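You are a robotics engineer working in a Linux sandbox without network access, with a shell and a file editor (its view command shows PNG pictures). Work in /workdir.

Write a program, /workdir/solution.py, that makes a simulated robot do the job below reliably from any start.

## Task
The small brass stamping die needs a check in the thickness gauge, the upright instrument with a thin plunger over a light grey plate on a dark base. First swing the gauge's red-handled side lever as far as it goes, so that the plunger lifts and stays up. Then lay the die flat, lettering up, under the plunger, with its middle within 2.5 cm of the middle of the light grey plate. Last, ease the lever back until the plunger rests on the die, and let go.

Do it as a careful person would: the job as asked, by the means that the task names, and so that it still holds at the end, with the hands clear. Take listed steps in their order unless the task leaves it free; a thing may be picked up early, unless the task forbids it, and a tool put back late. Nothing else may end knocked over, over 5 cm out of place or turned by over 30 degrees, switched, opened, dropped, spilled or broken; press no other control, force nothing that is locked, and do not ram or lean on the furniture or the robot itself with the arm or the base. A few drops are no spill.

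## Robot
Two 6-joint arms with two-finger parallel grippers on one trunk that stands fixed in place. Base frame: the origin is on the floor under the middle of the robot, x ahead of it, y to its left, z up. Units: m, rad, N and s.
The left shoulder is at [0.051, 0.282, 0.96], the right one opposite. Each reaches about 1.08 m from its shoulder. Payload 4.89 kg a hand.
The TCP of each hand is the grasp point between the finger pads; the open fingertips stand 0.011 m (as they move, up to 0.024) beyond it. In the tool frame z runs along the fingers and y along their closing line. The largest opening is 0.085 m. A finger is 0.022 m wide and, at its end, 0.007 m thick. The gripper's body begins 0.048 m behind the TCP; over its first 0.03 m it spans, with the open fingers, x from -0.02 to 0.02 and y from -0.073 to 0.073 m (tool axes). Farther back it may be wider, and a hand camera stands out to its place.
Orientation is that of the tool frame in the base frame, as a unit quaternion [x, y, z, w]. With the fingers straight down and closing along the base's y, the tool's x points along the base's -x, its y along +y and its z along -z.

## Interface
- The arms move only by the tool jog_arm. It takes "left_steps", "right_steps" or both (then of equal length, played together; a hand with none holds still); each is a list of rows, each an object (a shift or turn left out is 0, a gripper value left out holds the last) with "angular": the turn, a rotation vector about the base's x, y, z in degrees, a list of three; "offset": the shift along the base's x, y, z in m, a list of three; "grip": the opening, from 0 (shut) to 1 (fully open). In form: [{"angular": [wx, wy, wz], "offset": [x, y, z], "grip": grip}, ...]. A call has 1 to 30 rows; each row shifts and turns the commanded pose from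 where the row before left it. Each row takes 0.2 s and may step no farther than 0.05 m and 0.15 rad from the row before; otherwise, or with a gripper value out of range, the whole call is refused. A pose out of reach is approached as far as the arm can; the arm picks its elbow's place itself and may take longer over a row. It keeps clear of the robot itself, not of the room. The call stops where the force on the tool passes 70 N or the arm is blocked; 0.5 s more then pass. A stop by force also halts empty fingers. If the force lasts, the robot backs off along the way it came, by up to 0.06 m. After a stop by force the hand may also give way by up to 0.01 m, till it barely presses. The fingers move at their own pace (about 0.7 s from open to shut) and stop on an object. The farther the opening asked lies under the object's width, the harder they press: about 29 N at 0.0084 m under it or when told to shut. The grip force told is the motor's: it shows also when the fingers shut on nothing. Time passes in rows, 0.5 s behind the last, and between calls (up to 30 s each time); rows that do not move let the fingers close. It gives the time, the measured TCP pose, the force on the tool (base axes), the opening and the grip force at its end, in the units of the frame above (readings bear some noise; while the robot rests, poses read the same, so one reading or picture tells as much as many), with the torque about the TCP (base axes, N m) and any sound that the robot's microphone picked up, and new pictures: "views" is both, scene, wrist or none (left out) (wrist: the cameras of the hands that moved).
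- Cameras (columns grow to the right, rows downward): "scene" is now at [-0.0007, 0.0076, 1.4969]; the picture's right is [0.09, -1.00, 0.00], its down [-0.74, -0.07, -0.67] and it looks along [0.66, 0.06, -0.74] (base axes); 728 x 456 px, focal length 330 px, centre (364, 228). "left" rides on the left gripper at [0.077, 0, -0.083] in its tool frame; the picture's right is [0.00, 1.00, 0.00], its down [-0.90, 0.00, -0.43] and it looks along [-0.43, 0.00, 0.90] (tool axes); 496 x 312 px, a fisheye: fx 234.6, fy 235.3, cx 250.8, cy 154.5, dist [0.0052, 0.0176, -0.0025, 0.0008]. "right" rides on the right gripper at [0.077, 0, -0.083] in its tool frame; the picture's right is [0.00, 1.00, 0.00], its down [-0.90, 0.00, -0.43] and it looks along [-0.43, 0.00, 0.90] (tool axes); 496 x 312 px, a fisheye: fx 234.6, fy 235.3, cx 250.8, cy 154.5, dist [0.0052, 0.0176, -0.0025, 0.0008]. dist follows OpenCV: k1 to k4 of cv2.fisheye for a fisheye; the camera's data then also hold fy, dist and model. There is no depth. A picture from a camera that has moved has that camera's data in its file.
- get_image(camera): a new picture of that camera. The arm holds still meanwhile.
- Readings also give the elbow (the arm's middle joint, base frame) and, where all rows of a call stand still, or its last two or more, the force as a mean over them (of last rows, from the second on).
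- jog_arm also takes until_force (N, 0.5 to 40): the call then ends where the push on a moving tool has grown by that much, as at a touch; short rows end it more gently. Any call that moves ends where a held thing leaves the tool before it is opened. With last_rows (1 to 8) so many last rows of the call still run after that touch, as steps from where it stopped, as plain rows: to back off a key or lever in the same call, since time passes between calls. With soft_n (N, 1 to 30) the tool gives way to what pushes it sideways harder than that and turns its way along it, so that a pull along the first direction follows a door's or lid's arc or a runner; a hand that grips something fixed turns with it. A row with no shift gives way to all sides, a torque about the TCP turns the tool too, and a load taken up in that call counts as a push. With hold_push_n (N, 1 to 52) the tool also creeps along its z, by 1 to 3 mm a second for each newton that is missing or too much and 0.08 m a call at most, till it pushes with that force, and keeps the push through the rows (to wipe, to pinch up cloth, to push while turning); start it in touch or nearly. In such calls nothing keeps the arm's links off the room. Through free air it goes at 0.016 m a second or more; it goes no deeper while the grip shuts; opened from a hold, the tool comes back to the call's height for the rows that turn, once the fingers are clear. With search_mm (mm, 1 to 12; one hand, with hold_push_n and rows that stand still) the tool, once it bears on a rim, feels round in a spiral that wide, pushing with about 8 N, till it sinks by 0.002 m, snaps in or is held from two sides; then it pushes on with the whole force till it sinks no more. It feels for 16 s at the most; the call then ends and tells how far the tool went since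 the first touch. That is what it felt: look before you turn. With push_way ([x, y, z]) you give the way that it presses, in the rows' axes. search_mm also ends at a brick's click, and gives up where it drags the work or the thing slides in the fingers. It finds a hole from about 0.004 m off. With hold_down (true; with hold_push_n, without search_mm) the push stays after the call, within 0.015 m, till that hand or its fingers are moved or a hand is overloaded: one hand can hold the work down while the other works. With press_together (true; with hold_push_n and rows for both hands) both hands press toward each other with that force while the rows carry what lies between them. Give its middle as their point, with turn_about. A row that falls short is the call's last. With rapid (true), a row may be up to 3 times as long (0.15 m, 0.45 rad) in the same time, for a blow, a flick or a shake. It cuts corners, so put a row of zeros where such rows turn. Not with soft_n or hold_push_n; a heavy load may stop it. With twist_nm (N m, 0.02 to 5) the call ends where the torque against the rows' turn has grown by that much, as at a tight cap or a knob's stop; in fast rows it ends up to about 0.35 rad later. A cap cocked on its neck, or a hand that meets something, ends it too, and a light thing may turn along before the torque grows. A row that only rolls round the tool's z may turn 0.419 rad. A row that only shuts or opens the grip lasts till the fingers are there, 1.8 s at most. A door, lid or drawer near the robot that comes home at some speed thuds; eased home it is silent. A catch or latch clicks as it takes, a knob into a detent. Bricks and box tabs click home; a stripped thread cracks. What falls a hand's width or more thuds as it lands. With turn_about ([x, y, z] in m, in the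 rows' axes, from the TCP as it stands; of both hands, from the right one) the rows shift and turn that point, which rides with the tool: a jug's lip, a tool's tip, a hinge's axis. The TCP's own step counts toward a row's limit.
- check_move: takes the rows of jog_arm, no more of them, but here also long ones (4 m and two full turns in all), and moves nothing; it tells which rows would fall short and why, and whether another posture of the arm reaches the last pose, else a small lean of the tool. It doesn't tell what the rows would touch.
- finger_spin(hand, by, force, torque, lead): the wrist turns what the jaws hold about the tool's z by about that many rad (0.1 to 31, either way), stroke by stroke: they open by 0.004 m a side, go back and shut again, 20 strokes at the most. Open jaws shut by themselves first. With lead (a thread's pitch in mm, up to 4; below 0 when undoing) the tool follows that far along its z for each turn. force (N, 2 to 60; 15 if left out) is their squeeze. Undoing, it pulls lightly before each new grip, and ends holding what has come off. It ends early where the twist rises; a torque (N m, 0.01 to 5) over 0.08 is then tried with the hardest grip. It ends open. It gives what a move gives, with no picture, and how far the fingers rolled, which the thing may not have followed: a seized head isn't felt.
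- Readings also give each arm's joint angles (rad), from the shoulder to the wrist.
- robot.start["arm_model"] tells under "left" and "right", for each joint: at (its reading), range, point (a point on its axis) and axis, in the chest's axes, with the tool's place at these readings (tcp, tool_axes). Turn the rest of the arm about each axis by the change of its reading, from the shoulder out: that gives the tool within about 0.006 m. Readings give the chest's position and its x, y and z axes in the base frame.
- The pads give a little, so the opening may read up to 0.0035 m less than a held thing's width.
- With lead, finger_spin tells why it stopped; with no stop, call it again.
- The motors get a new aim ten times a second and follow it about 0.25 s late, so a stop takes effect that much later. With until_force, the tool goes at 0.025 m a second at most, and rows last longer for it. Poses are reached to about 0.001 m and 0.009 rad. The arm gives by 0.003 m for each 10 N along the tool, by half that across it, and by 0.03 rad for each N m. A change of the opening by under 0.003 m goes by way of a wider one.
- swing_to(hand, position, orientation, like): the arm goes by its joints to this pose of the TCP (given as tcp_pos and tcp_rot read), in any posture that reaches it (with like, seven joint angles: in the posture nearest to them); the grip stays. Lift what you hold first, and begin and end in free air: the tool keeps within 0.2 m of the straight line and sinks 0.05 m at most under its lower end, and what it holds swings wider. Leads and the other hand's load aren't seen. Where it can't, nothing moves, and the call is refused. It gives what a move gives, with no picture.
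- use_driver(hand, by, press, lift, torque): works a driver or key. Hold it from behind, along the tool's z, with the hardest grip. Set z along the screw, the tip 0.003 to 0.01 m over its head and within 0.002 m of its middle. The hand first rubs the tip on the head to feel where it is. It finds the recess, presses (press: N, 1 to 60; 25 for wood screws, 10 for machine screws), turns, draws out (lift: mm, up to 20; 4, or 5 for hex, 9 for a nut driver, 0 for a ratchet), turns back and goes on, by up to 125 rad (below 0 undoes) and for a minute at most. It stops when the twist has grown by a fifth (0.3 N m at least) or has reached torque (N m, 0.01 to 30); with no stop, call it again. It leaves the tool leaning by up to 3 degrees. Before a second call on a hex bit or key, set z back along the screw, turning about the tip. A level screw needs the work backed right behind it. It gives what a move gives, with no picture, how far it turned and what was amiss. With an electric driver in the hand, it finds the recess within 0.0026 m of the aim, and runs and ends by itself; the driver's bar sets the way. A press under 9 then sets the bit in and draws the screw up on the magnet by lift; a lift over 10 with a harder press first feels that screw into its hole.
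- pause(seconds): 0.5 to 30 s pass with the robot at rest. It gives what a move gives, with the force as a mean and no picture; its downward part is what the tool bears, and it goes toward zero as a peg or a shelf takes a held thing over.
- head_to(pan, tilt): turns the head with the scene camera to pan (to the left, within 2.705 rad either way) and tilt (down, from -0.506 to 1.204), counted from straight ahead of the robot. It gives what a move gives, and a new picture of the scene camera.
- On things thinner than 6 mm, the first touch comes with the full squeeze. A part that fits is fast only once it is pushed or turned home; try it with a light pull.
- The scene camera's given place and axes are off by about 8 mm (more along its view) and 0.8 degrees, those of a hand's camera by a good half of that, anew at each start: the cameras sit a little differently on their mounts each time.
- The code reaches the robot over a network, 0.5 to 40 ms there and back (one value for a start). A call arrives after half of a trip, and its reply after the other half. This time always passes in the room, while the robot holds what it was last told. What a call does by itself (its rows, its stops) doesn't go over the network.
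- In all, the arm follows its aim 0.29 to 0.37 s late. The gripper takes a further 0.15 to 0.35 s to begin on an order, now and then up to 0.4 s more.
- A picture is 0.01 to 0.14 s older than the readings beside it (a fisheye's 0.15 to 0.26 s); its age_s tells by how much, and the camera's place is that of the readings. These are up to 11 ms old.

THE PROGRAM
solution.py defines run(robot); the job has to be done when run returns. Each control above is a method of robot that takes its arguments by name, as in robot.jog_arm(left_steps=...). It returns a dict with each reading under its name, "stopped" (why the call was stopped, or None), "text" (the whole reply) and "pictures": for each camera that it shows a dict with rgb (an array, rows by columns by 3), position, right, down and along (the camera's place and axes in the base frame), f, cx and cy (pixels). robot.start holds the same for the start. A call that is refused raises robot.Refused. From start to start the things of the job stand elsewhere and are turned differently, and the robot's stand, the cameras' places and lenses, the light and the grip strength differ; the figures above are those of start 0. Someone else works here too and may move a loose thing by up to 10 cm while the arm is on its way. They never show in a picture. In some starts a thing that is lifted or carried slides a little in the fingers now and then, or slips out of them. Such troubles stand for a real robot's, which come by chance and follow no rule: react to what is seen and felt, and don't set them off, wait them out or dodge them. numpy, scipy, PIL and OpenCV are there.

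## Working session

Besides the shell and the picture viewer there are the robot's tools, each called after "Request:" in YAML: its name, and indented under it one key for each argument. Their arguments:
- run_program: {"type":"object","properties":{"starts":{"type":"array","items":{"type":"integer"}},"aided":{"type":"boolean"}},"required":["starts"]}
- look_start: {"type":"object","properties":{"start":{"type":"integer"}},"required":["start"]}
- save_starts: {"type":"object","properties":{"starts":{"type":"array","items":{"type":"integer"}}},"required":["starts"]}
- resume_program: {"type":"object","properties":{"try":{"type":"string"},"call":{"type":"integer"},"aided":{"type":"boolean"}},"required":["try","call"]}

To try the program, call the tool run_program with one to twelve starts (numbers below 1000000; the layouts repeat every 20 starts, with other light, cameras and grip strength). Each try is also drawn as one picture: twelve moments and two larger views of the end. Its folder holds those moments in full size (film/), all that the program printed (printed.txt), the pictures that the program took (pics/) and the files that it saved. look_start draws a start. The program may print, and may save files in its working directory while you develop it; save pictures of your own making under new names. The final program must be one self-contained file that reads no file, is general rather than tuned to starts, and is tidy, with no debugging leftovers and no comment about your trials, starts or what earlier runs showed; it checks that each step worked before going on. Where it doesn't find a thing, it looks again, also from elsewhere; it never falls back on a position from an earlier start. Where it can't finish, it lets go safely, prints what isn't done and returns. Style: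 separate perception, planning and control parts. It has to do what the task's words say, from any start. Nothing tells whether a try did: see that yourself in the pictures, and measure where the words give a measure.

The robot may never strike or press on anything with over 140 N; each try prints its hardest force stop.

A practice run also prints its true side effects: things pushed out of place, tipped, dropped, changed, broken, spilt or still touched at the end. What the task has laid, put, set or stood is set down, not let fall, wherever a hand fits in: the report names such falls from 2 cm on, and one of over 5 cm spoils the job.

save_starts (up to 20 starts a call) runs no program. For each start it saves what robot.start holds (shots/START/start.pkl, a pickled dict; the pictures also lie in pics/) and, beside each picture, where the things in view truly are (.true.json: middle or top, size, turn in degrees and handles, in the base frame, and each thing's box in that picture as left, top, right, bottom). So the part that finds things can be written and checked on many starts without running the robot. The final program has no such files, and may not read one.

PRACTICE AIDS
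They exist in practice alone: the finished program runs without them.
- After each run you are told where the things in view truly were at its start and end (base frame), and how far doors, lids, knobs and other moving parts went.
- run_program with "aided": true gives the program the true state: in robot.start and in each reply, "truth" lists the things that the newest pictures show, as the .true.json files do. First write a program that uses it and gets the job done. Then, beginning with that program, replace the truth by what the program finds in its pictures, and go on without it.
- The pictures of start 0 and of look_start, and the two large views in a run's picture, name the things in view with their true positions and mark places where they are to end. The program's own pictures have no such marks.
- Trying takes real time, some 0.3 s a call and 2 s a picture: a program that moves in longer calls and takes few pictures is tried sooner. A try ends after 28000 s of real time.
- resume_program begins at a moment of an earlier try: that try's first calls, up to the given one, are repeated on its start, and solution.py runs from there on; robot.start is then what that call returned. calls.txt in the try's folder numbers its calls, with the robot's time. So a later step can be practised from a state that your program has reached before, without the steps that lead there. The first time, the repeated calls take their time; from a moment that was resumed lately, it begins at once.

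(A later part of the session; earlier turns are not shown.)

Request:
run_program:
  starts: [201,202,204,206,207,209,210]

```text
start 201: the program ran to its end; ended at 172 s after 103 calls; force stops 0; side effects: none; picture: runs/019_start201/film.png
truly, at the start (base frame, m): thickness gauge lifting lever middle [0.7, 0.099, 1.0], turned to -0.0 degrees (shut 0.0, open 60.0); brass die middle [0.475, 0.053, 0.808], turned -90.0 degrees; thickness gauge anvil top [0.705, 0.18, 0.838], turned -90.0 degrees; thickness gauge power switch middle [0.677, 0.18, 0.99], turned to 0.0 degrees (shut 0.0, open 90.0); thickness gauge foot middle [0.725, 0.18, 0.893], slid to -0.0 (shut 0.0, open 0.04)
truly, at the end (base frame, m): thickness gauge lifting lever middle [0.707, 0.099, 1.03], turned to 23.7 degrees (shut 0.0, open 60.0); brass die middle [0.705, 0.179, 0.846], turned 1.0 degrees; thickness gauge anvil top [0.705, 0.18, 0.838], turned -90.0 degrees; thickness gauge power switch middle [0.677, 0.18, 0.99], turned to 0.0 degrees (shut 0.0, open 90.0); thickness gauge foot middle [0.725, 0.18, 0.909], slid to 0.0158 (shut 0.0, open 0.04); board coupon middle [0.549, -0.05, 0.801], turned -92.0 degrees; board coupon middle [0.449, -0.05, 0.801], turned -93.0 degrees; board coupon middle [0.649, -0.05, 0.801], turned -90.0 degrees; star bow middle [0.42, -0.436, 0.813], turned -123.0 degrees; star bow middle [0.42, -0.508, 0.813], turned -14.0 degrees
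truly, parts that move: thickness gauge lifting lever turns from 0 (shut) to 60 (open) degrees: -0 at the start, -0 to 60 on the way, 23.7 at the end; thickness gauge power switch turns from 0 (shut) to 90 (open) degrees: 0 at the start, 0 to 0 on the way, 0 at the end; thickness gauge foot slides from 0 (shut) to 40 (open) mm: -0 at the start, -0 to 40 on the way, 15.8 at the end; counting scale power switch turns from 0 (shut) to 90 (open) degrees: 0 at the start, 0 to 0 on the way, 0 at the end
Trying again: stopped in row 11 (left hand): the held thing left the tool.
Done: the plunger rests on the die.

start 202: the program ran to its end; ended at 172 s after 102 calls; force stops 0; side effects: none; picture: runs/019_start202/film.png
truly, at the start (base frame, m): thickness gauge lifting lever middle [0.75, 0.099, 1.0], turned to -0.0 degrees (shut 0.0, open 60.0); brass die middle [0.602, 0.166, 0.808], turned -90.0 degrees; thickness gauge anvil top [0.755, 0.18, 0.838], turned -90.0 degrees; thickness gauge power switch middle [0.727, 0.18, 0.99], turned to 0.0 degrees (shut 0.0, open 90.0)
truly, at the end (base frame, m): thickness gauge lifting lever middle [0.757, 0.099, 1.03], turned to 23.7 degrees (shut 0.0, open 60.0); brass die middle [0.762, 0.181, 0.846], turned -90.0 degrees; thickness gauge anvil top [0.755, 0.18, 0.838], turned -90.0 degrees; thickness gauge power switch middle [0.727, 0.18, 0.99], turned to 0.0 degrees (shut 0.0, open 90.0); thickness gauge foot middle [0.775, 0.18, 0.909], slid to 0.0158 (shut 0.0, open 0.04)
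truly, parts that move: thickness gauge lifting lever turns from 0 (shut) to 60 (open) degrees: -0 at the start, -0 to 60 on the way, 23.7 at the end; thickness gauge power switch turns from 0 (shut) to 90 (open) degrees: 0 at the start, 0 to 0 on the way, 0 at the end; thickness gauge foot slides from 0 (shut) to 40 (open) mm: -0 at the start, -0 to 40 on the way, 15.8 at the end; counting scale power switch turns from 0 (shut) to 90 (open) degrees: 0 at the start, 0 to 0 on the way, 0 at the end
Trying again: stopped in row 12 (left hand): the held thing left the tool.
Done: the plunger rests on the die.

start 204: the program ran to its end; ended at 134 s after 73 calls; force stops 0; side effects: none; picture: runs/019_start204/film.png
truly, at the start (base frame, m): thickness gauge lifting lever middle [0.85, 0.149, 1.0], turned to -0.0 degrees (shut 0.0, open 60.0); brass die middle [0.688, 0.286, 0.808], turned -90.0 degrees; thickness gauge anvil top [0.855, 0.23, 0.838], turned -90.0 degrees; thickness gauge power switch middle [0.827, 0.23, 0.99], turned to 0.0 degrees (shut 0.0, open 90.0)
truly, at the end (base frame, m): thickness gauge lifting lever middle [0.857, 0.149, 1.03], turned to 23.7 degrees (shut 0.0, open 60.0); brass die middle [0.863, 0.23, 0.846], turned -90.0 degrees; thickness gauge anvil top [0.855, 0.23, 0.838], turned -90.0 degrees; thickness gauge power switch middle [0.827, 0.23, 0.99], turned to 0.0 degrees (shut 0.0, open 90.0); thickness gauge foot middle [0.875, 0.23, 0.909], slid to 0.0158 (shut 0.0, open 0.04); board coupon middle [0.655, 0.028, 0.801], turned -92.0 degrees; board coupon middle [0.555, 0.028, 0.801], turned -93.0 degrees; board coupon middle [0.755, 0.028, 0.801], turned -90.0 degrees
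truly, parts that move: thickness gauge lifting lever turns from 0 (shut) to 60 (open) degrees: -0 at the start, -0 to 60 on the way, 23.7 at the end; thickness gauge power switch turns from 0 (shut) to 90 (open) degrees: 0 at the start, 0 to 0 on the way, 0 at the end; thickness gauge foot slides from 0 (shut) to 40 (open) mm: -0 at the start, -0 to 40 on the way, 15.8 at the end; counting scale power switch turns from 0 (shut) to 90 (open) degrees: 0 at the start, 0 to 0 on the way, 0 at the end
Done: the plunger rests on the die.

start 206: the program ran to its end; ended at 134 s after 74 calls; force stops 0; side effects: none; picture: runs/019_start206/film.png
truly, at the start (base frame, m): thickness gauge lifting lever middle [0.7, 0.099, 1.0], turned to -0.0 degrees (shut 0.0, open 60.0); brass die middle [0.489, 0.237, 0.808], turned -90.0 degrees; thickness gauge anvil top [0.705, 0.18, 0.838], turned -90.0 degrees; thickness gauge power switch middle [0.677, 0.18, 0.99], turned to 0.0 degrees (shut 0.0, open 90.0); board coupon middle [0.505, -0.144, 0.801], turned -92.0 degrees; board coupon middle [0.405, -0.144, 0.801], turned -93.0 degrees; board coupon middle [0.605, -0.144, 0.801], turned -90.0 degrees; counting scale power switch middle [0.64, -0.3, 0.863], turned to 0.0 degrees (shut 0.0, open 90.0); star bow middle [0.49, -0.292, 0.813], turned -95.0 degrees; star bow middle [0.42, -0.292, 0.813], turned -20.0 degrees
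truly, at the end (base frame, m): thickness gauge lifting lever middle [0.707, 0.099, 1.03], turned to 23.7 degrees (shut 0.0, open 60.0); brass die middle [0.705, 0.18, 0.846], turned -180.0 degrees; thickness gauge anvil top [0.705, 0.18, 0.838], turned -90.0 degrees; thickness gauge power switch middle [0.677, 0.18, 0.99], turned to 0.0 degrees (shut 0.0, open 90.0); thickness gauge foot middle [0.725, 0.18, 0.909], slid to 0.0158 (shut 0.0, open 0.04); board coupon middle [0.505, -0.144, 0.801], turned -92.0 degrees; board coupon middle [0.605, -0.144, 0.801], turned -90.0 degrees; board coupon middle [0.405, -0.144, 0.801], turned -93.0 degrees; star bow middle [0.42, -0.436, 0.813], turned -123.0 degrees; star bow middle [0.42, -0.508, 0.813], turned -14.0 degrees
truly, parts that move: thickness gauge lifting lever turns from 0 (shut) to 60 (open) degrees: -0 at the start, -0 to 60 on the way, 23.7 at the end; thickness gauge power switch turns from 0 (shut) to 90 (open) degrees: 0 at the start, 0 to 0 on the way, 0 at the end; counting scale power switch turns from 0 (shut) to 90 (open) degrees: 0 at the start, 0 to 0 on the way, 0 at the end; thickness gauge foot slides from 0 (shut) to 40 (open) mm: -0 at the start, -0 to 40 on the way, 15.8 at the end
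Done: the plunger rests on the die.

start 207: the program ran to its end; ended at 140 s after 74 calls; force stops 0; side effects: none; picture: runs/019_start207/film.png
truly, at the start (base frame, m): thickness gauge lifting lever middle [0.8, 0.099, 1.0], turned to -0.0 degrees (shut 0.0, open 60.0); brass die middle [0.621, 0.361, 0.808], turned -90.0 degrees; thickness gauge anvil top [0.805, 0.18, 0.838], turned -90.0 degrees; thickness gauge power switch middle [0.777, 0.18, 0.99], turned to 0.0 degrees (shut 0.0, open 90.0)
truly, at the end (base frame, m): thickness gauge lifting lever middle [0.807, 0.099, 1.03], turned to 23.7 degrees (shut 0.0, open 60.0); brass die middle [0.806, 0.18, 0.846], turned 180.0 degrees; thickness gauge anvil top [0.805, 0.18, 0.838], turned -90.0 degrees; thickness gauge power switch middle [0.777, 0.18, 0.99], turned to 0.0 degrees (shut 0.0, open 90.0); thickness gauge foot middle [0.825, 0.18, 0.909], slid to 0.0158 (shut 0.0, open 0.04); board coupon middle [0.649, -0.05, 0.801], turned -93.0 degrees; board coupon middle [0.749, -0.05, 0.801], turned -92.0 degrees; board coupon middle [0.849, -0.05, 0.801], turned -90.0 degrees
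truly, parts that move: thickness gauge lifting lever turns from 0 (shut) to 60 (open) degrees: -0 at the start, -0 to 60 on the way, 23.7 at the end; thickness gauge power switch turns from 0 (shut) to 90 (open) degrees: 0 at the start, 0 to 0 on the way, 0 at the end; thickness gauge foot slides from 0 (shut) to 40 (open) mm: -0 at the start, -0 to 40 on the way, 15.8 at the end; counting scale power switch turns from 0 (shut) to 90 (open) degrees: 0 at the start, 0 to 0 on the way, 0 at the end; moisture meter power switch turns from 0 (shut) to 90 (open) degrees: 0 at the start, 0 to 0 on the way, 0 at the end
Done: the plunger rests on the die.

start 209: the program ran to its end; ended at 138 s after 75 calls; force stops 0; side effects: none; picture: runs/019_start209/film.png
truly, at the start (base frame, m): thickness gauge lifting lever middle [0.9, 0.098, 1.0], turned to -0.0 degrees (shut 0.0, open 60.0); brass die middle [0.746, 0.345, 0.808], turned -90.0 degrees; thickness gauge anvil top [0.905, 0.18, 0.838], turned -90.0 degrees
truly, at the end (base frame, m): thickness gauge lifting lever middle [0.907, 0.098, 1.03], turned to 23.7 degrees (shut 0.0, open 60.0); brass die middle [0.905, 0.181, 0.846], turned 180.0 degrees; thickness gauge anvil top [0.905, 0.18, 0.838], turned -90.0 degrees; thickness gauge power switch middle [0.877, 0.18, 0.99], turned to 0.0 degrees (shut 0.0, open 90.0); thickness gauge foot middle [0.925, 0.18, 0.909], slid to 0.0158 (shut 0.0, open 0.04); board coupon middle [0.704, -0.05, 0.801], turned -93.0 degrees; board coupon middle [0.804, -0.05, 0.801], turned -92.0 degrees; board coupon middle [0.904, -0.05, 0.801], turned -90.0 degrees
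truly, parts that move: thickness gauge lifting lever turns from 0 (shut) to 60 (open) degrees: -0 at the start, -0 to 60 on the way, 23.7 at the end; thickness gauge power switch turns from 0 (shut) to 90 (open) degrees: 0 at the start, 0 to 0 on the way, 0 at the end; thickness gauge foot slides from 0 (shut) to 40 (open) mm: -0 at the start, -0 to 40 on the way, 15.8 at the end; counting scale power switch turns from 0 (shut) to 90 (open) degrees: 0 at the start, 0 to 0 on the way, 0 at the end; moisture meter power switch turns from 0 (shut) to 90 (open) degrees: 0 at the start, 0 to 0 on the way, 0 at the end
Done: the plunger rests on the die.

start 210: the program ran to its end; ended at 132 s after 73 calls; force stops 0; side effects: none; picture: runs/019_start210/film.png
truly, at the start (base frame, m): thickness gauge lifting lever middle [0.65, 0.149, 1.0], turned to -0.0 degrees (shut 0.0, open 60.0); brass die middle [0.52, 0.2, 0.808], turned -90.0 degrees; thickness gauge anvil top [0.655, 0.23, 0.838], turned -90.0 degrees; thickness gauge power switch middle [0.627, 0.23, 0.99], turned to 0.0 degrees (shut 0.0, open 90.0); counting scale power switch middle [0.59, -0.25, 0.863], turned to 0.0 degrees (shut 0.0, open 90.0); board coupon middle [0.445, 0.0, 0.801], turned -93.0 degrees; board coupon middle [0.545, 0.0, 0.801], turned -92.0 degrees; star bow middle [0.44, -0.242, 0.813], turned -95.0 degrees; star bow middle [0.37, -0.242, 0.813], turned -20.0 degrees; board coupon middle [0.645, 0.0, 0.801], turned -90.0 degrees; counting scale tare button middle [0.567, -0.35, 0.86], slid to -0.0 (shut 0.0, open 0.005)
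truly, at the end (base frame, m): thickness gauge lifting lever middle [0.657, 0.149, 1.03], turned to 23.7 degrees (shut 0.0, open 60.0); brass die middle [0.661, 0.232, 0.846], turned -90.0 degrees; thickness gauge anvil top [0.655, 0.23, 0.838], turned -90.0 degrees; thickness gauge power switch middle [0.627, 0.23, 0.99], turned to 0.0 degrees (shut 0.0, open 90.0); thickness gauge foot middle [0.675, 0.23, 0.908], slid to 0.0158 (shut 0.0, open 0.04); board coupon middle [0.445, 0.0, 0.801], turned -93.0 degrees; board coupon middle [0.545, 0.0, 0.801], turned -92.0 degrees; board coupon middle [0.645, 0.0, 0.801], turned -90.0 degrees; star bow middle [0.37, -0.458, 0.813], turned -14.0 degrees; star bow middle [0.37, -0.386, 0.813], turned -123.0 degrees
truly, parts that move: thickness gauge lifting lever turns from 0 (shut) to 60 (open) degrees: -0 at the start, -0 to 60 on the way, 23.7 at the end; thickness gauge power switch turns from 0 (shut) to 90 (open) degrees: 0 at the start, 0 to 0 on the way, 0 at the end; counting scale power switch turns from 0 (shut) to 90 (open) degrees: 0 at the start, 0 to 0 on the way, 0 at the end; counting scale tare button slides from 0 (shut) to 5 (open) mm: -0 at the start, -0 to -0 on the way, -0 at the end; thickness gauge foot slides from 0 (shut) to 40 (open) mm: -0 at the start, -0 to 40 on the way, 15.8 at the end
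Done: the plunger rests on the die.
```

Request:
run_program:
  starts: [212,213,214,215,216,217,218]

```text
start 212: the program ran to its end; ended at 134 s after 75 calls; force stops 0; side effects: none; picture: runs/020_start212/film.png
truly, at the start (base frame, m): thickness gauge lifting lever middle [0.8, 0.149, 1.0], turned to -0.0 degrees (shut 0.0, open 60.0); brass die middle [0.46, 0.216, 0.808], turned -90.0 degrees; thickness gauge anvil top [0.805, 0.23, 0.838], turned -90.0 degrees
truly, at the end (base frame, m): thickness gauge lifting lever middle [0.807, 0.149, 1.03], turned to 23.7 degrees (shut 0.0, open 60.0); brass die middle [0.814, 0.231, 0.846], turned -90.0 degrees; thickness gauge anvil top [0.805, 0.23, 0.838], turned -90.0 degrees; thickness gauge power switch middle [0.777, 0.23, 0.99], turned to 0.0 degrees (shut 0.0, open 90.0); thickness gauge foot middle [0.825, 0.23, 0.909], slid to 0.0158 (shut 0.0, open 0.04); board coupon middle [0.605, -0.048, 0.801], turned -92.0 degrees; board coupon middle [0.705, -0.048, 0.801], turned -90.0 degrees; board coupon middle [0.505, -0.048, 0.801], turned -93.0 degrees
truly, parts that move: thickness gauge lifting lever turns from 0 (shut) to 60 (open) degrees: -0 at the start, -0 to 60 on the way, 23.7 at the end; thickness gauge power switch turns from 0 (shut) to 90 (open) degrees: 0 at the start, 0 to 0 on the way, 0 at the end; thickness gauge foot slides from 0 (shut) to 40 (open) mm: -0 at the start, -0 to 40 on the way, 15.8 at the end; counting scale power switch turns from 0 (shut) to 90 (open) degrees: 0 at the start, 0 to 0 on the way, 0 at the end
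Done: the plunger rests on the die.

start 213: the program ran to its end; ended at 179 s after 101 calls; force stops 0; side effects: none; picture: runs/020_start213/film.png
truly, at the start (base frame, m): thickness gauge lifting lever middle [0.75, 0.099, 1.0], turned to -0.0 degrees (shut 0.0, open 60.0); brass die middle [0.53, 0.284, 0.808], turned -90.0 degrees; thickness gauge anvil top [0.755, 0.18, 0.838], turned -90.0 degrees; board coupon middle [0.455, -0.012, 0.801], turned -93.0 degrees
truly, at the end (base frame, m): thickness gauge lifting lever middle [0.757, 0.099, 1.03], turned to 23.7 degrees (shut 0.0, open 60.0); brass die middle [0.755, 0.18, 0.846], turned -180.0 degrees; thickness gauge anvil top [0.755, 0.18, 0.838], turned -90.0 degrees; thickness gauge power switch middle [0.727, 0.18, 0.99], turned to 0.0 degrees (shut 0.0, open 90.0); thickness gauge foot middle [0.775, 0.18, 0.909], slid to 0.0158 (shut 0.0, open 0.04); board coupon middle [0.555, -0.012, 0.801], turned -92.0 degrees; board coupon middle [0.655, -0.012, 0.801], turned -90.0 degrees; board coupon middle [0.455, -0.012, 0.801], turned -93.0 degrees
truly, parts that move: thickness gauge lifting lever turns from 0 (shut) to 60 (open) degrees: -0 at the start, -0 to 60 on the way, 23.7 at the end; thickness gauge power switch turns from 0 (shut) to 90 (open) degrees: 0 at the start, 0 to 0 on the way, 0 at the end; thickness gauge foot slides from 0 (shut) to 40 (open) mm: -0 at the start, -0 to 40 on the way, 15.8 at the end; counting scale power switch turns from 0 (shut) to 90 (open) degrees: 0 at the start, 0 to 0 on the way, 0 at the end
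Trying again: stopped in row 17 (left hand): the held thing left the tool.
Done: the plunger rests on the die.

start 214: the program ran to its end; ended at 137 s after 76 calls; force stops 0; side effects: none; picture: runs/020_start214/film.png
truly, at the start (base frame, m): thickness gauge lifting lever middle [0.8, 0.099, 1.0], turned to -0.0 degrees (shut 0.0, open 60.0); brass die middle [0.656, 0.054, 0.808], turned -90.0 degrees; thickness gauge anvil top [0.805, 0.18, 0.838], turned -90.0 degrees; board coupon middle [0.505, -0.098, 0.801], turned -93.0 degrees
truly, at the end (base frame, m): thickness gauge lifting lever middle [0.807, 0.099, 1.03], turned to 23.7 degrees (shut 0.0, open 60.0); brass die middle [0.812, 0.179, 0.846], turned -90.0 degrees; thickness gauge anvil top [0.805, 0.18, 0.838], turned -90.0 degrees; thickness gauge power switch middle [0.777, 0.18, 0.99], turned to 0.0 degrees (shut 0.0, open 90.0); thickness gauge foot middle [0.825, 0.18, 0.909], slid to 0.0158 (shut 0.0, open 0.04); board coupon middle [0.605, -0.098, 0.801], turned -92.0 degrees; board coupon middle [0.705, -0.098, 0.801], turned -90.0 degrees; board coupon middle [0.505, -0.098, 0.801], turned -93.0 degrees
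truly, parts that move: thickness gauge lifting lever turns from 0 (shut) to 60 (open) degrees: -0 at the start, -0 to 60 on the way, 23.7 at the end; thickness gauge power switch turns from 0 (shut) to 90 (open) degrees: 0 at the start, 0 to 0 on the way, 0 at the end; thickness gauge foot slides from 0 (shut) to 40 (open) mm: -0 at the start, -0 to 40 on the way, 15.8 at the end; counting scale power switch turns from 0 (shut) to 90 (open) degrees: 0 at the start, 0 to 0 on the way, 0 at the end
Done: the plunger rests on the die.

start 215: the program ran to its end; ended at 133 s after 76 calls; force stops 0; side effects: none; picture: runs/020_start215/film.png
truly, at the start (base frame, m): thickness gauge lifting lever middle [0.75, 0.099, 1.0], turned to -0.0 degrees (shut 0.0, open 60.0); brass die middle [0.546, 0.231, 0.808], turned -90.0 degrees; thickness gauge anvil top [0.755, 0.18, 0.838], turned -90.0 degrees; thickness gauge power switch middle [0.727, 0.18, 0.99], turned to 0.0 degrees (shut 0.0, open 90.0)
truly, at the end (base frame, m): thickness gauge lifting lever middle [0.757, 0.099, 1.03], turned to 23.7 degrees (shut 0.0, open 60.0); brass die middle [0.763, 0.179, 0.846], turned -90.0 degrees; thickness gauge anvil top [0.755, 0.18, 0.838], turned -90.0 degrees; thickness gauge power switch middle [0.727, 0.18, 0.99], turned to 0.0 degrees (shut 0.0, open 90.0); thickness gauge foot middle [0.775, 0.18, 0.909], slid to 0.0158 (shut 0.0, open 0.04); board coupon middle [0.553, -0.05, 0.801], turned -93.0 degrees; board coupon middle [0.653, -0.05, 0.801], turned -92.0 degrees; board coupon middle [0.753, -0.05, 0.801], turned -90.0 degrees
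truly, parts that move: thickness gauge lifting lever turns from 0 (shut) to 60 (open) degrees: -0 at the start, -0 to 60 on the way, 23.7 at the end; thickness gauge power switch turns from 0 (shut) to 90 (open) degrees: 0 at the start, 0 to 0 on the way, 0 at the end; thickness gauge foot slides from 0 (shut) to 40 (open) mm: -0 at the start, -0 to 40 on the way, 15.8 at the end; counting scale power switch turns from 0 (shut) to 90 (open) degrees: 0 at the start, 0 to 0 on the way, 0 at the end
Done: the plunger rests on the die.

start 216: the program ran to its end; ended at 145 s after 76 calls; force stops 0; side effects: none; picture: runs/020_start216/film.png
truly, at the start (base frame, m): thickness gauge lifting lever middle [0.9, 0.098, 1.0], turned to -0.0 degrees (shut 0.0, open 60.0); brass die middle [0.664, 0.097, 0.808], turned -90.0 degrees; thickness gauge anvil top [0.905, 0.18, 0.838], turned -90.0 degrees
truly, at the end (base frame, m): thickness gauge lifting lever middle [0.907, 0.098, 1.03], turned to 23.7 degrees (shut 0.0, open 60.0); brass die middle [0.907, 0.178, 0.846], turned 0.0 degrees; thickness gauge anvil top [0.905, 0.18, 0.838], turned -90.0 degrees; thickness gauge power switch middle [0.877, 0.18, 0.99], turned to 0.0 degrees (shut 0.0, open 90.0); thickness gauge foot middle [0.925, 0.18, 0.909], slid to 0.0158 (shut 0.0, open 0.04); board coupon middle [0.705, -0.154, 0.801], turned -92.0 degrees; board coupon middle [0.805, -0.154, 0.801], turned -90.0 degrees; board coupon middle [0.605, -0.154, 0.801], turned -93.0 degrees
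truly, parts that move: thickness gauge lifting lever turns from 0 (shut) to 60 (open) degrees: -0 at the start, -0 to 60 on the way, 23.7 at the end; thickness gauge power switch turns from 0 (shut) to 90 (open) degrees: 0 at the start, 0 to 0 on the way, 0 at the end; thickness gauge foot slides from 0 (shut) to 40 (open) mm: -0 at the start, -0 to 40 on the way, 15.8 at the end; counting scale power switch turns from 0 (shut) to 90 (open) degrees: 0 at the start, 0 to 0 on the way, 0 at the end
Done: the plunger rests on the die.

start 217: the program ran to its end; ended at 140 s after 76 calls; force stops 0; side effects: none; picture: runs/020_start217/film.png
truly, at the start (base frame, m): thickness gauge lifting lever middle [0.7, 0.099, 1.0], turned to -0.0 degrees (shut 0.0, open 60.0); brass die middle [0.494, -0.035, 0.808], turned -90.0 degrees; thickness gauge anvil top [0.705, 0.18, 0.838], turned -90.0 degrees; thickness gauge power switch middle [0.677, 0.18, 0.99], turned to 0.0 degrees (shut 0.0, open 90.0); thickness gauge foot middle [0.725, 0.18, 0.893], slid to -0.0 (shut 0.0, open 0.04)
truly, at the end (base frame, m): thickness gauge lifting lever middle [0.707, 0.099, 1.03], turned to 23.7 degrees (shut 0.0, open 60.0); brass die middle [0.707, 0.181, 0.846], turned 0.0 degrees; thickness gauge anvil top [0.705, 0.18, 0.838], turned -90.0 degrees; thickness gauge power switch middle [0.677, 0.18, 0.99], turned to 0.0 degrees (shut 0.0, open 90.0); thickness gauge foot middle [0.725, 0.18, 0.909], slid to 0.0158 (shut 0.0, open 0.04); board coupon middle [0.505, -0.165, 0.801], turned -92.0 degrees; star bow middle [0.42, -0.436, 0.813], turned -123.0 degrees
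truly, parts that move: thickness gauge lifting lever turns from 0 (shut) to 60 (open) degrees: -0 at the start, -0 to 60 on the way, 23.7 at the end; thickness gauge power switch turns from 0 (shut) to 90 (open) degrees: 0 at the start, 0 to 0 on the way, 0 at the end; thickness gauge foot slides from 0 (shut) to 40 (open) mm: -0 at the start, -0 to 40 on the way, 15.8 at the end; counting scale power switch turns from 0 (shut) to 90 (open) degrees: 0 at the start, 0 to 0 on the way, 0 at the end; counting scale tare button slides from 0 (shut) to 5 (open) mm: -0 at the start, -0 to -0 on the way, -0 at the end
Done: the plunger rests on the die.

start 218: the program ran to its end; ended at 140 s after 74 calls; force stops 0; side effects: none; picture: runs/020_start218/film.png
truly, at the start (base frame, m): thickness gauge lifting lever middle [0.7, 0.199, 1.0], turned to -0.0 degrees (shut 0.0, open 60.0); brass die middle [0.511, 0.086, 0.808], turned -90.0 degrees; thickness gauge anvil top [0.705, 0.28, 0.838], turned -90.0 degrees; thickness gauge power switch middle [0.677, 0.28, 0.99], turned to 0.0 degrees (shut 0.0, open 90.0); board coupon middle [0.405, -0.051, 0.801], turned -93.0 degrees; thickness gauge foot middle [0.725, 0.28, 0.893], slid to -0.0 (shut 0.0, open 0.04); star bow middle [0.42, -0.192, 0.813], turned -20.0 degrees; board coupon middle [0.505, -0.051, 0.801], turned -92.0 degrees; star bow middle [0.49, -0.192, 0.813], turned -95.0 degrees; star bow middle [0.42, -0.264, 0.813], turned -40.0 degrees; counting scale power switch middle [0.64, -0.2, 0.863], turned to 0.0 degrees (shut 0.0, open 90.0); star bow middle [0.49, -0.264, 0.813], turned -55.0 degrees
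truly, at the end (base frame, m): thickness gauge lifting lever middle [0.707, 0.199, 1.03], turned to 23.7 degrees (shut 0.0, open 60.0); brass die middle [0.707, 0.281, 0.846], turned 0.0 degrees; thickness gauge anvil top [0.705, 0.28, 0.838], turned -90.0 degrees; thickness gauge power switch middle [0.677, 0.28, 0.99], turned to 0.0 degrees (shut 0.0, open 90.0); thickness gauge foot middle [0.725, 0.28, 0.909], slid to 0.0158 (shut 0.0, open 0.04); board coupon middle [0.505, -0.051, 0.801], turned -92.0 degrees; star bow middle [0.42, -0.408, 0.813], turned -14.0 degrees; board coupon middle [0.605, -0.051, 0.801], turned -90.0 degrees; board coupon middle [0.405, -0.051, 0.801], turned -93.0 degrees
truly, parts that move: thickness gauge lifting lever turns from 0 (shut) to 60 (open) degrees: -0 at the start, -0 to 60 on the way, 23.7 at the end; thickness gauge power switch turns from 0 (shut) to 90 (open) degrees: 0 at the start, 0 to 0 on the way, 0 at the end; thickness gauge foot slides from 0 (shut) to 40 (open) mm: -0 at the start, -0 to 40 on the way, 15.8 at the end; counting scale power switch turns from 0 (shut) to 90 (open) degrees: 0 at the start, 0 to 0 on the way, 0 at the end; counting scale tare button slides from 0 (shut) to 5 (open) mm: -0 at the start, -0 to -0 on the way, -0 at the end
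Done: the plunger rests on the die.
```

```bash
cd /workdir && cat dev/ends.py && python dev/ends.py $(cd runs; ls -d 018_* 019_*) && ls -la dev/a.png
```

```text
exec(open('dev/lib.py').read())
ims=[]
for r in sys.argv[1:]:
    s=int(r.split('start')[1]); A,_=truth(s)
    f=sorted(glob.glob(f'runs/{r}/pics/*_left.png'))[-1]; p=json.load(open(f[:-4]+'.json')); p['rgb']=cv2.imread(f)[...,::-1].copy()
    v=View(p); im=crop((None,p),v,A+[0,0,0.02],[],half=(40,32),k=4); cv2.putText(im,str(s),(5,20),0,0.7,(0,0,255),2); ims.append(im)
sheet(ims,5)
-rw-r--r-- 1 agent agent 981544 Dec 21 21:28 dev/a.png
```

```bash
cd /workdir && python dev/ends.py $(cd runs; ls -d 018_* 019_* 020_*) && python -c "
from PIL import Image
print(Image.open('dev/a.png').size)"
```

```text
(1600, 1024)
```

View /workdir/dev/a.png

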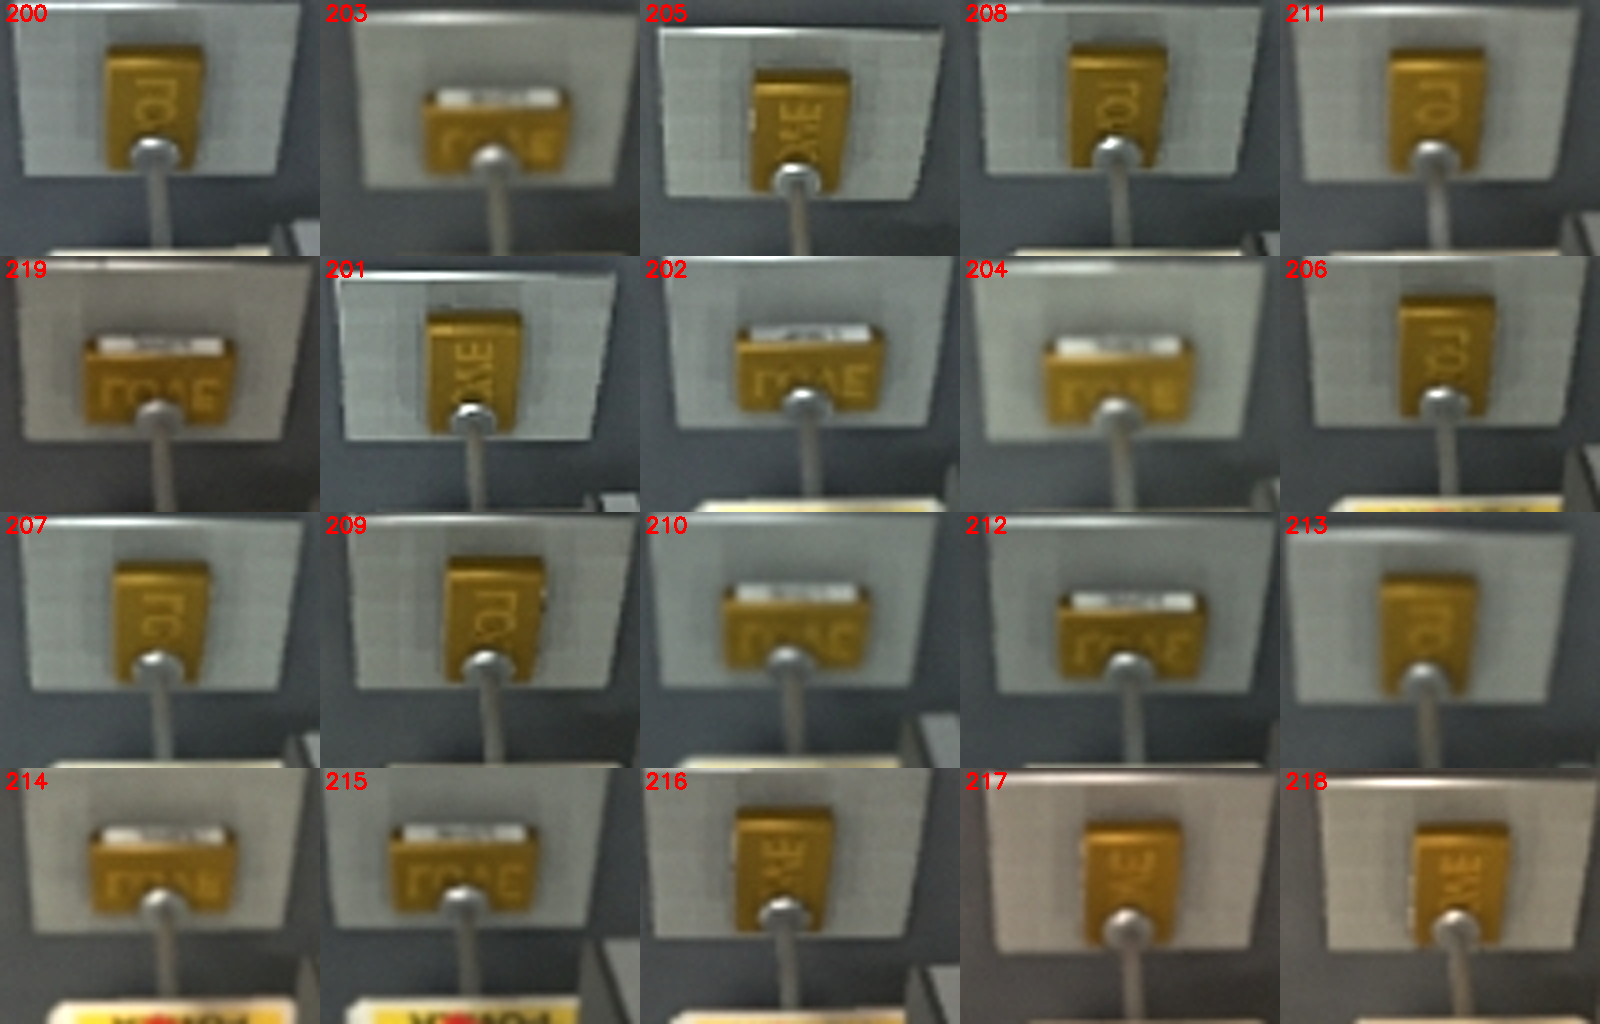

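```bash
cd /workdir && for r in runs/018_* runs/019_* runs/020_*; do echo "$r: $(cat $r/printed.txt | tr '\n' '|')"; done; echo; md5sum solution.py; grep -nE "open\(|truth|pickle|imwrite|imread|json|start [0-9]|TODO|debug|trial" solution.py; grep -nE "^(import|from) " solution.py; grep -n "print(" solution.py; python -m pyflakes solution.py 2>&1 | head; grep -nE "^# " solution.py | head -60
```

```text
runs/018_start200: Done: the plunger rests on the die.|
runs/018_start203: Done: the plunger rests on the die.|
runs/018_start205: Done: the plunger rests on the die.|
runs/018_start208: Trying again: stopped in row 14 (left hand): the held thing left the tool.|Done: the plunger rests on the die.|
runs/018_start211: Done: the plunger rests on the die.|
runs/018_start219: Done: the plunger rests on the die.|
runs/019_start201: Trying again: stopped in row 11 (left hand): the held thing left the tool.|Done: the plunger rests on the die.|
runs/019_start202: Trying again: stopped in row 12 (left hand): the held thing left the tool.|Done: the plunger rests on the die.|
runs/019_start204: Done: the plunger rests on the die.|
runs/019_start206: Done: the plunger rests on the die.|
runs/019_start207: Done: the plunger rests on the die.|
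runs/019_start209: Done: the plunger rests on the die.|
runs/019_start210: Done: the plunger rests on the die.|
runs/020_start212: Done: the plunger rests on the die.|
runs/020_start213: Trying again: stopped in row 17 (left hand): the held thing left the tool.|Done: the plunger rests on the die.|
runs/020_start214: Done: the plunger rests on the die.|
runs/020_start215: Done: the plunger rests on the die.|
runs/020_start216: Done: the plunger rests on the die.|
runs/020_start217: Done: the plunger rests on the die.|
runs/020_start218: Done: the plunger rests on the die.|

01cc4b5d145fdd917d7b751bb6cbaad2  solution.py
6:import itertools
7:from collections import namedtuple
8:from contextlib import suppress
9:from functools import lru_cache
11:import cv2
12:import numpy as np
13:from scipy.ndimage import gaussian_filter1d, map_coordinates
14:from scipy.optimize import least_squares
15:from scipy.spatial.transform import Rotation
982:                print(f"Looking again: {trouble}.")
1211:                print(f"Trying again: {trouble}.")
1228:        print("Done: the plunger rests on the die.")
1231:        print(f"Not done: {'; '.join(STEPS[job.steps_done:])}. Reason: {reason}.")
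python3.13: No module named pyflakes
17:# =============================================================================
18:# Geometry and shapes
19:# =============================================================================
89:# The gauge's own frame: origin on the middle of the plate, x toward the column, z up.
103:# The die's own frame: x along its length, y out of the labelled side, z out of the lettered face.
185:# =============================================================================
186:# Perception
187:# =============================================================================
193:# How freely a fit may shift and turn the die in its own axes.
323:# Outlines of the plate, the label and the display: map, least contrast, edge points.
328:# Where the gauge shows which colour.
566:# =============================================================================
567:# Planning
568:# =============================================================================
578:# The tool's pose in the die's frame, and the die's size between the fingers.
580:# One move of the die. Each leg is a list of tool poses: approach ends at the grip, and landing
581:# just over the place where the die is to rest.
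828:# =============================================================================
829:# Control
830:# =============================================================================
915:# =============================================================================
916:# The job
917:# =============================================================================
```

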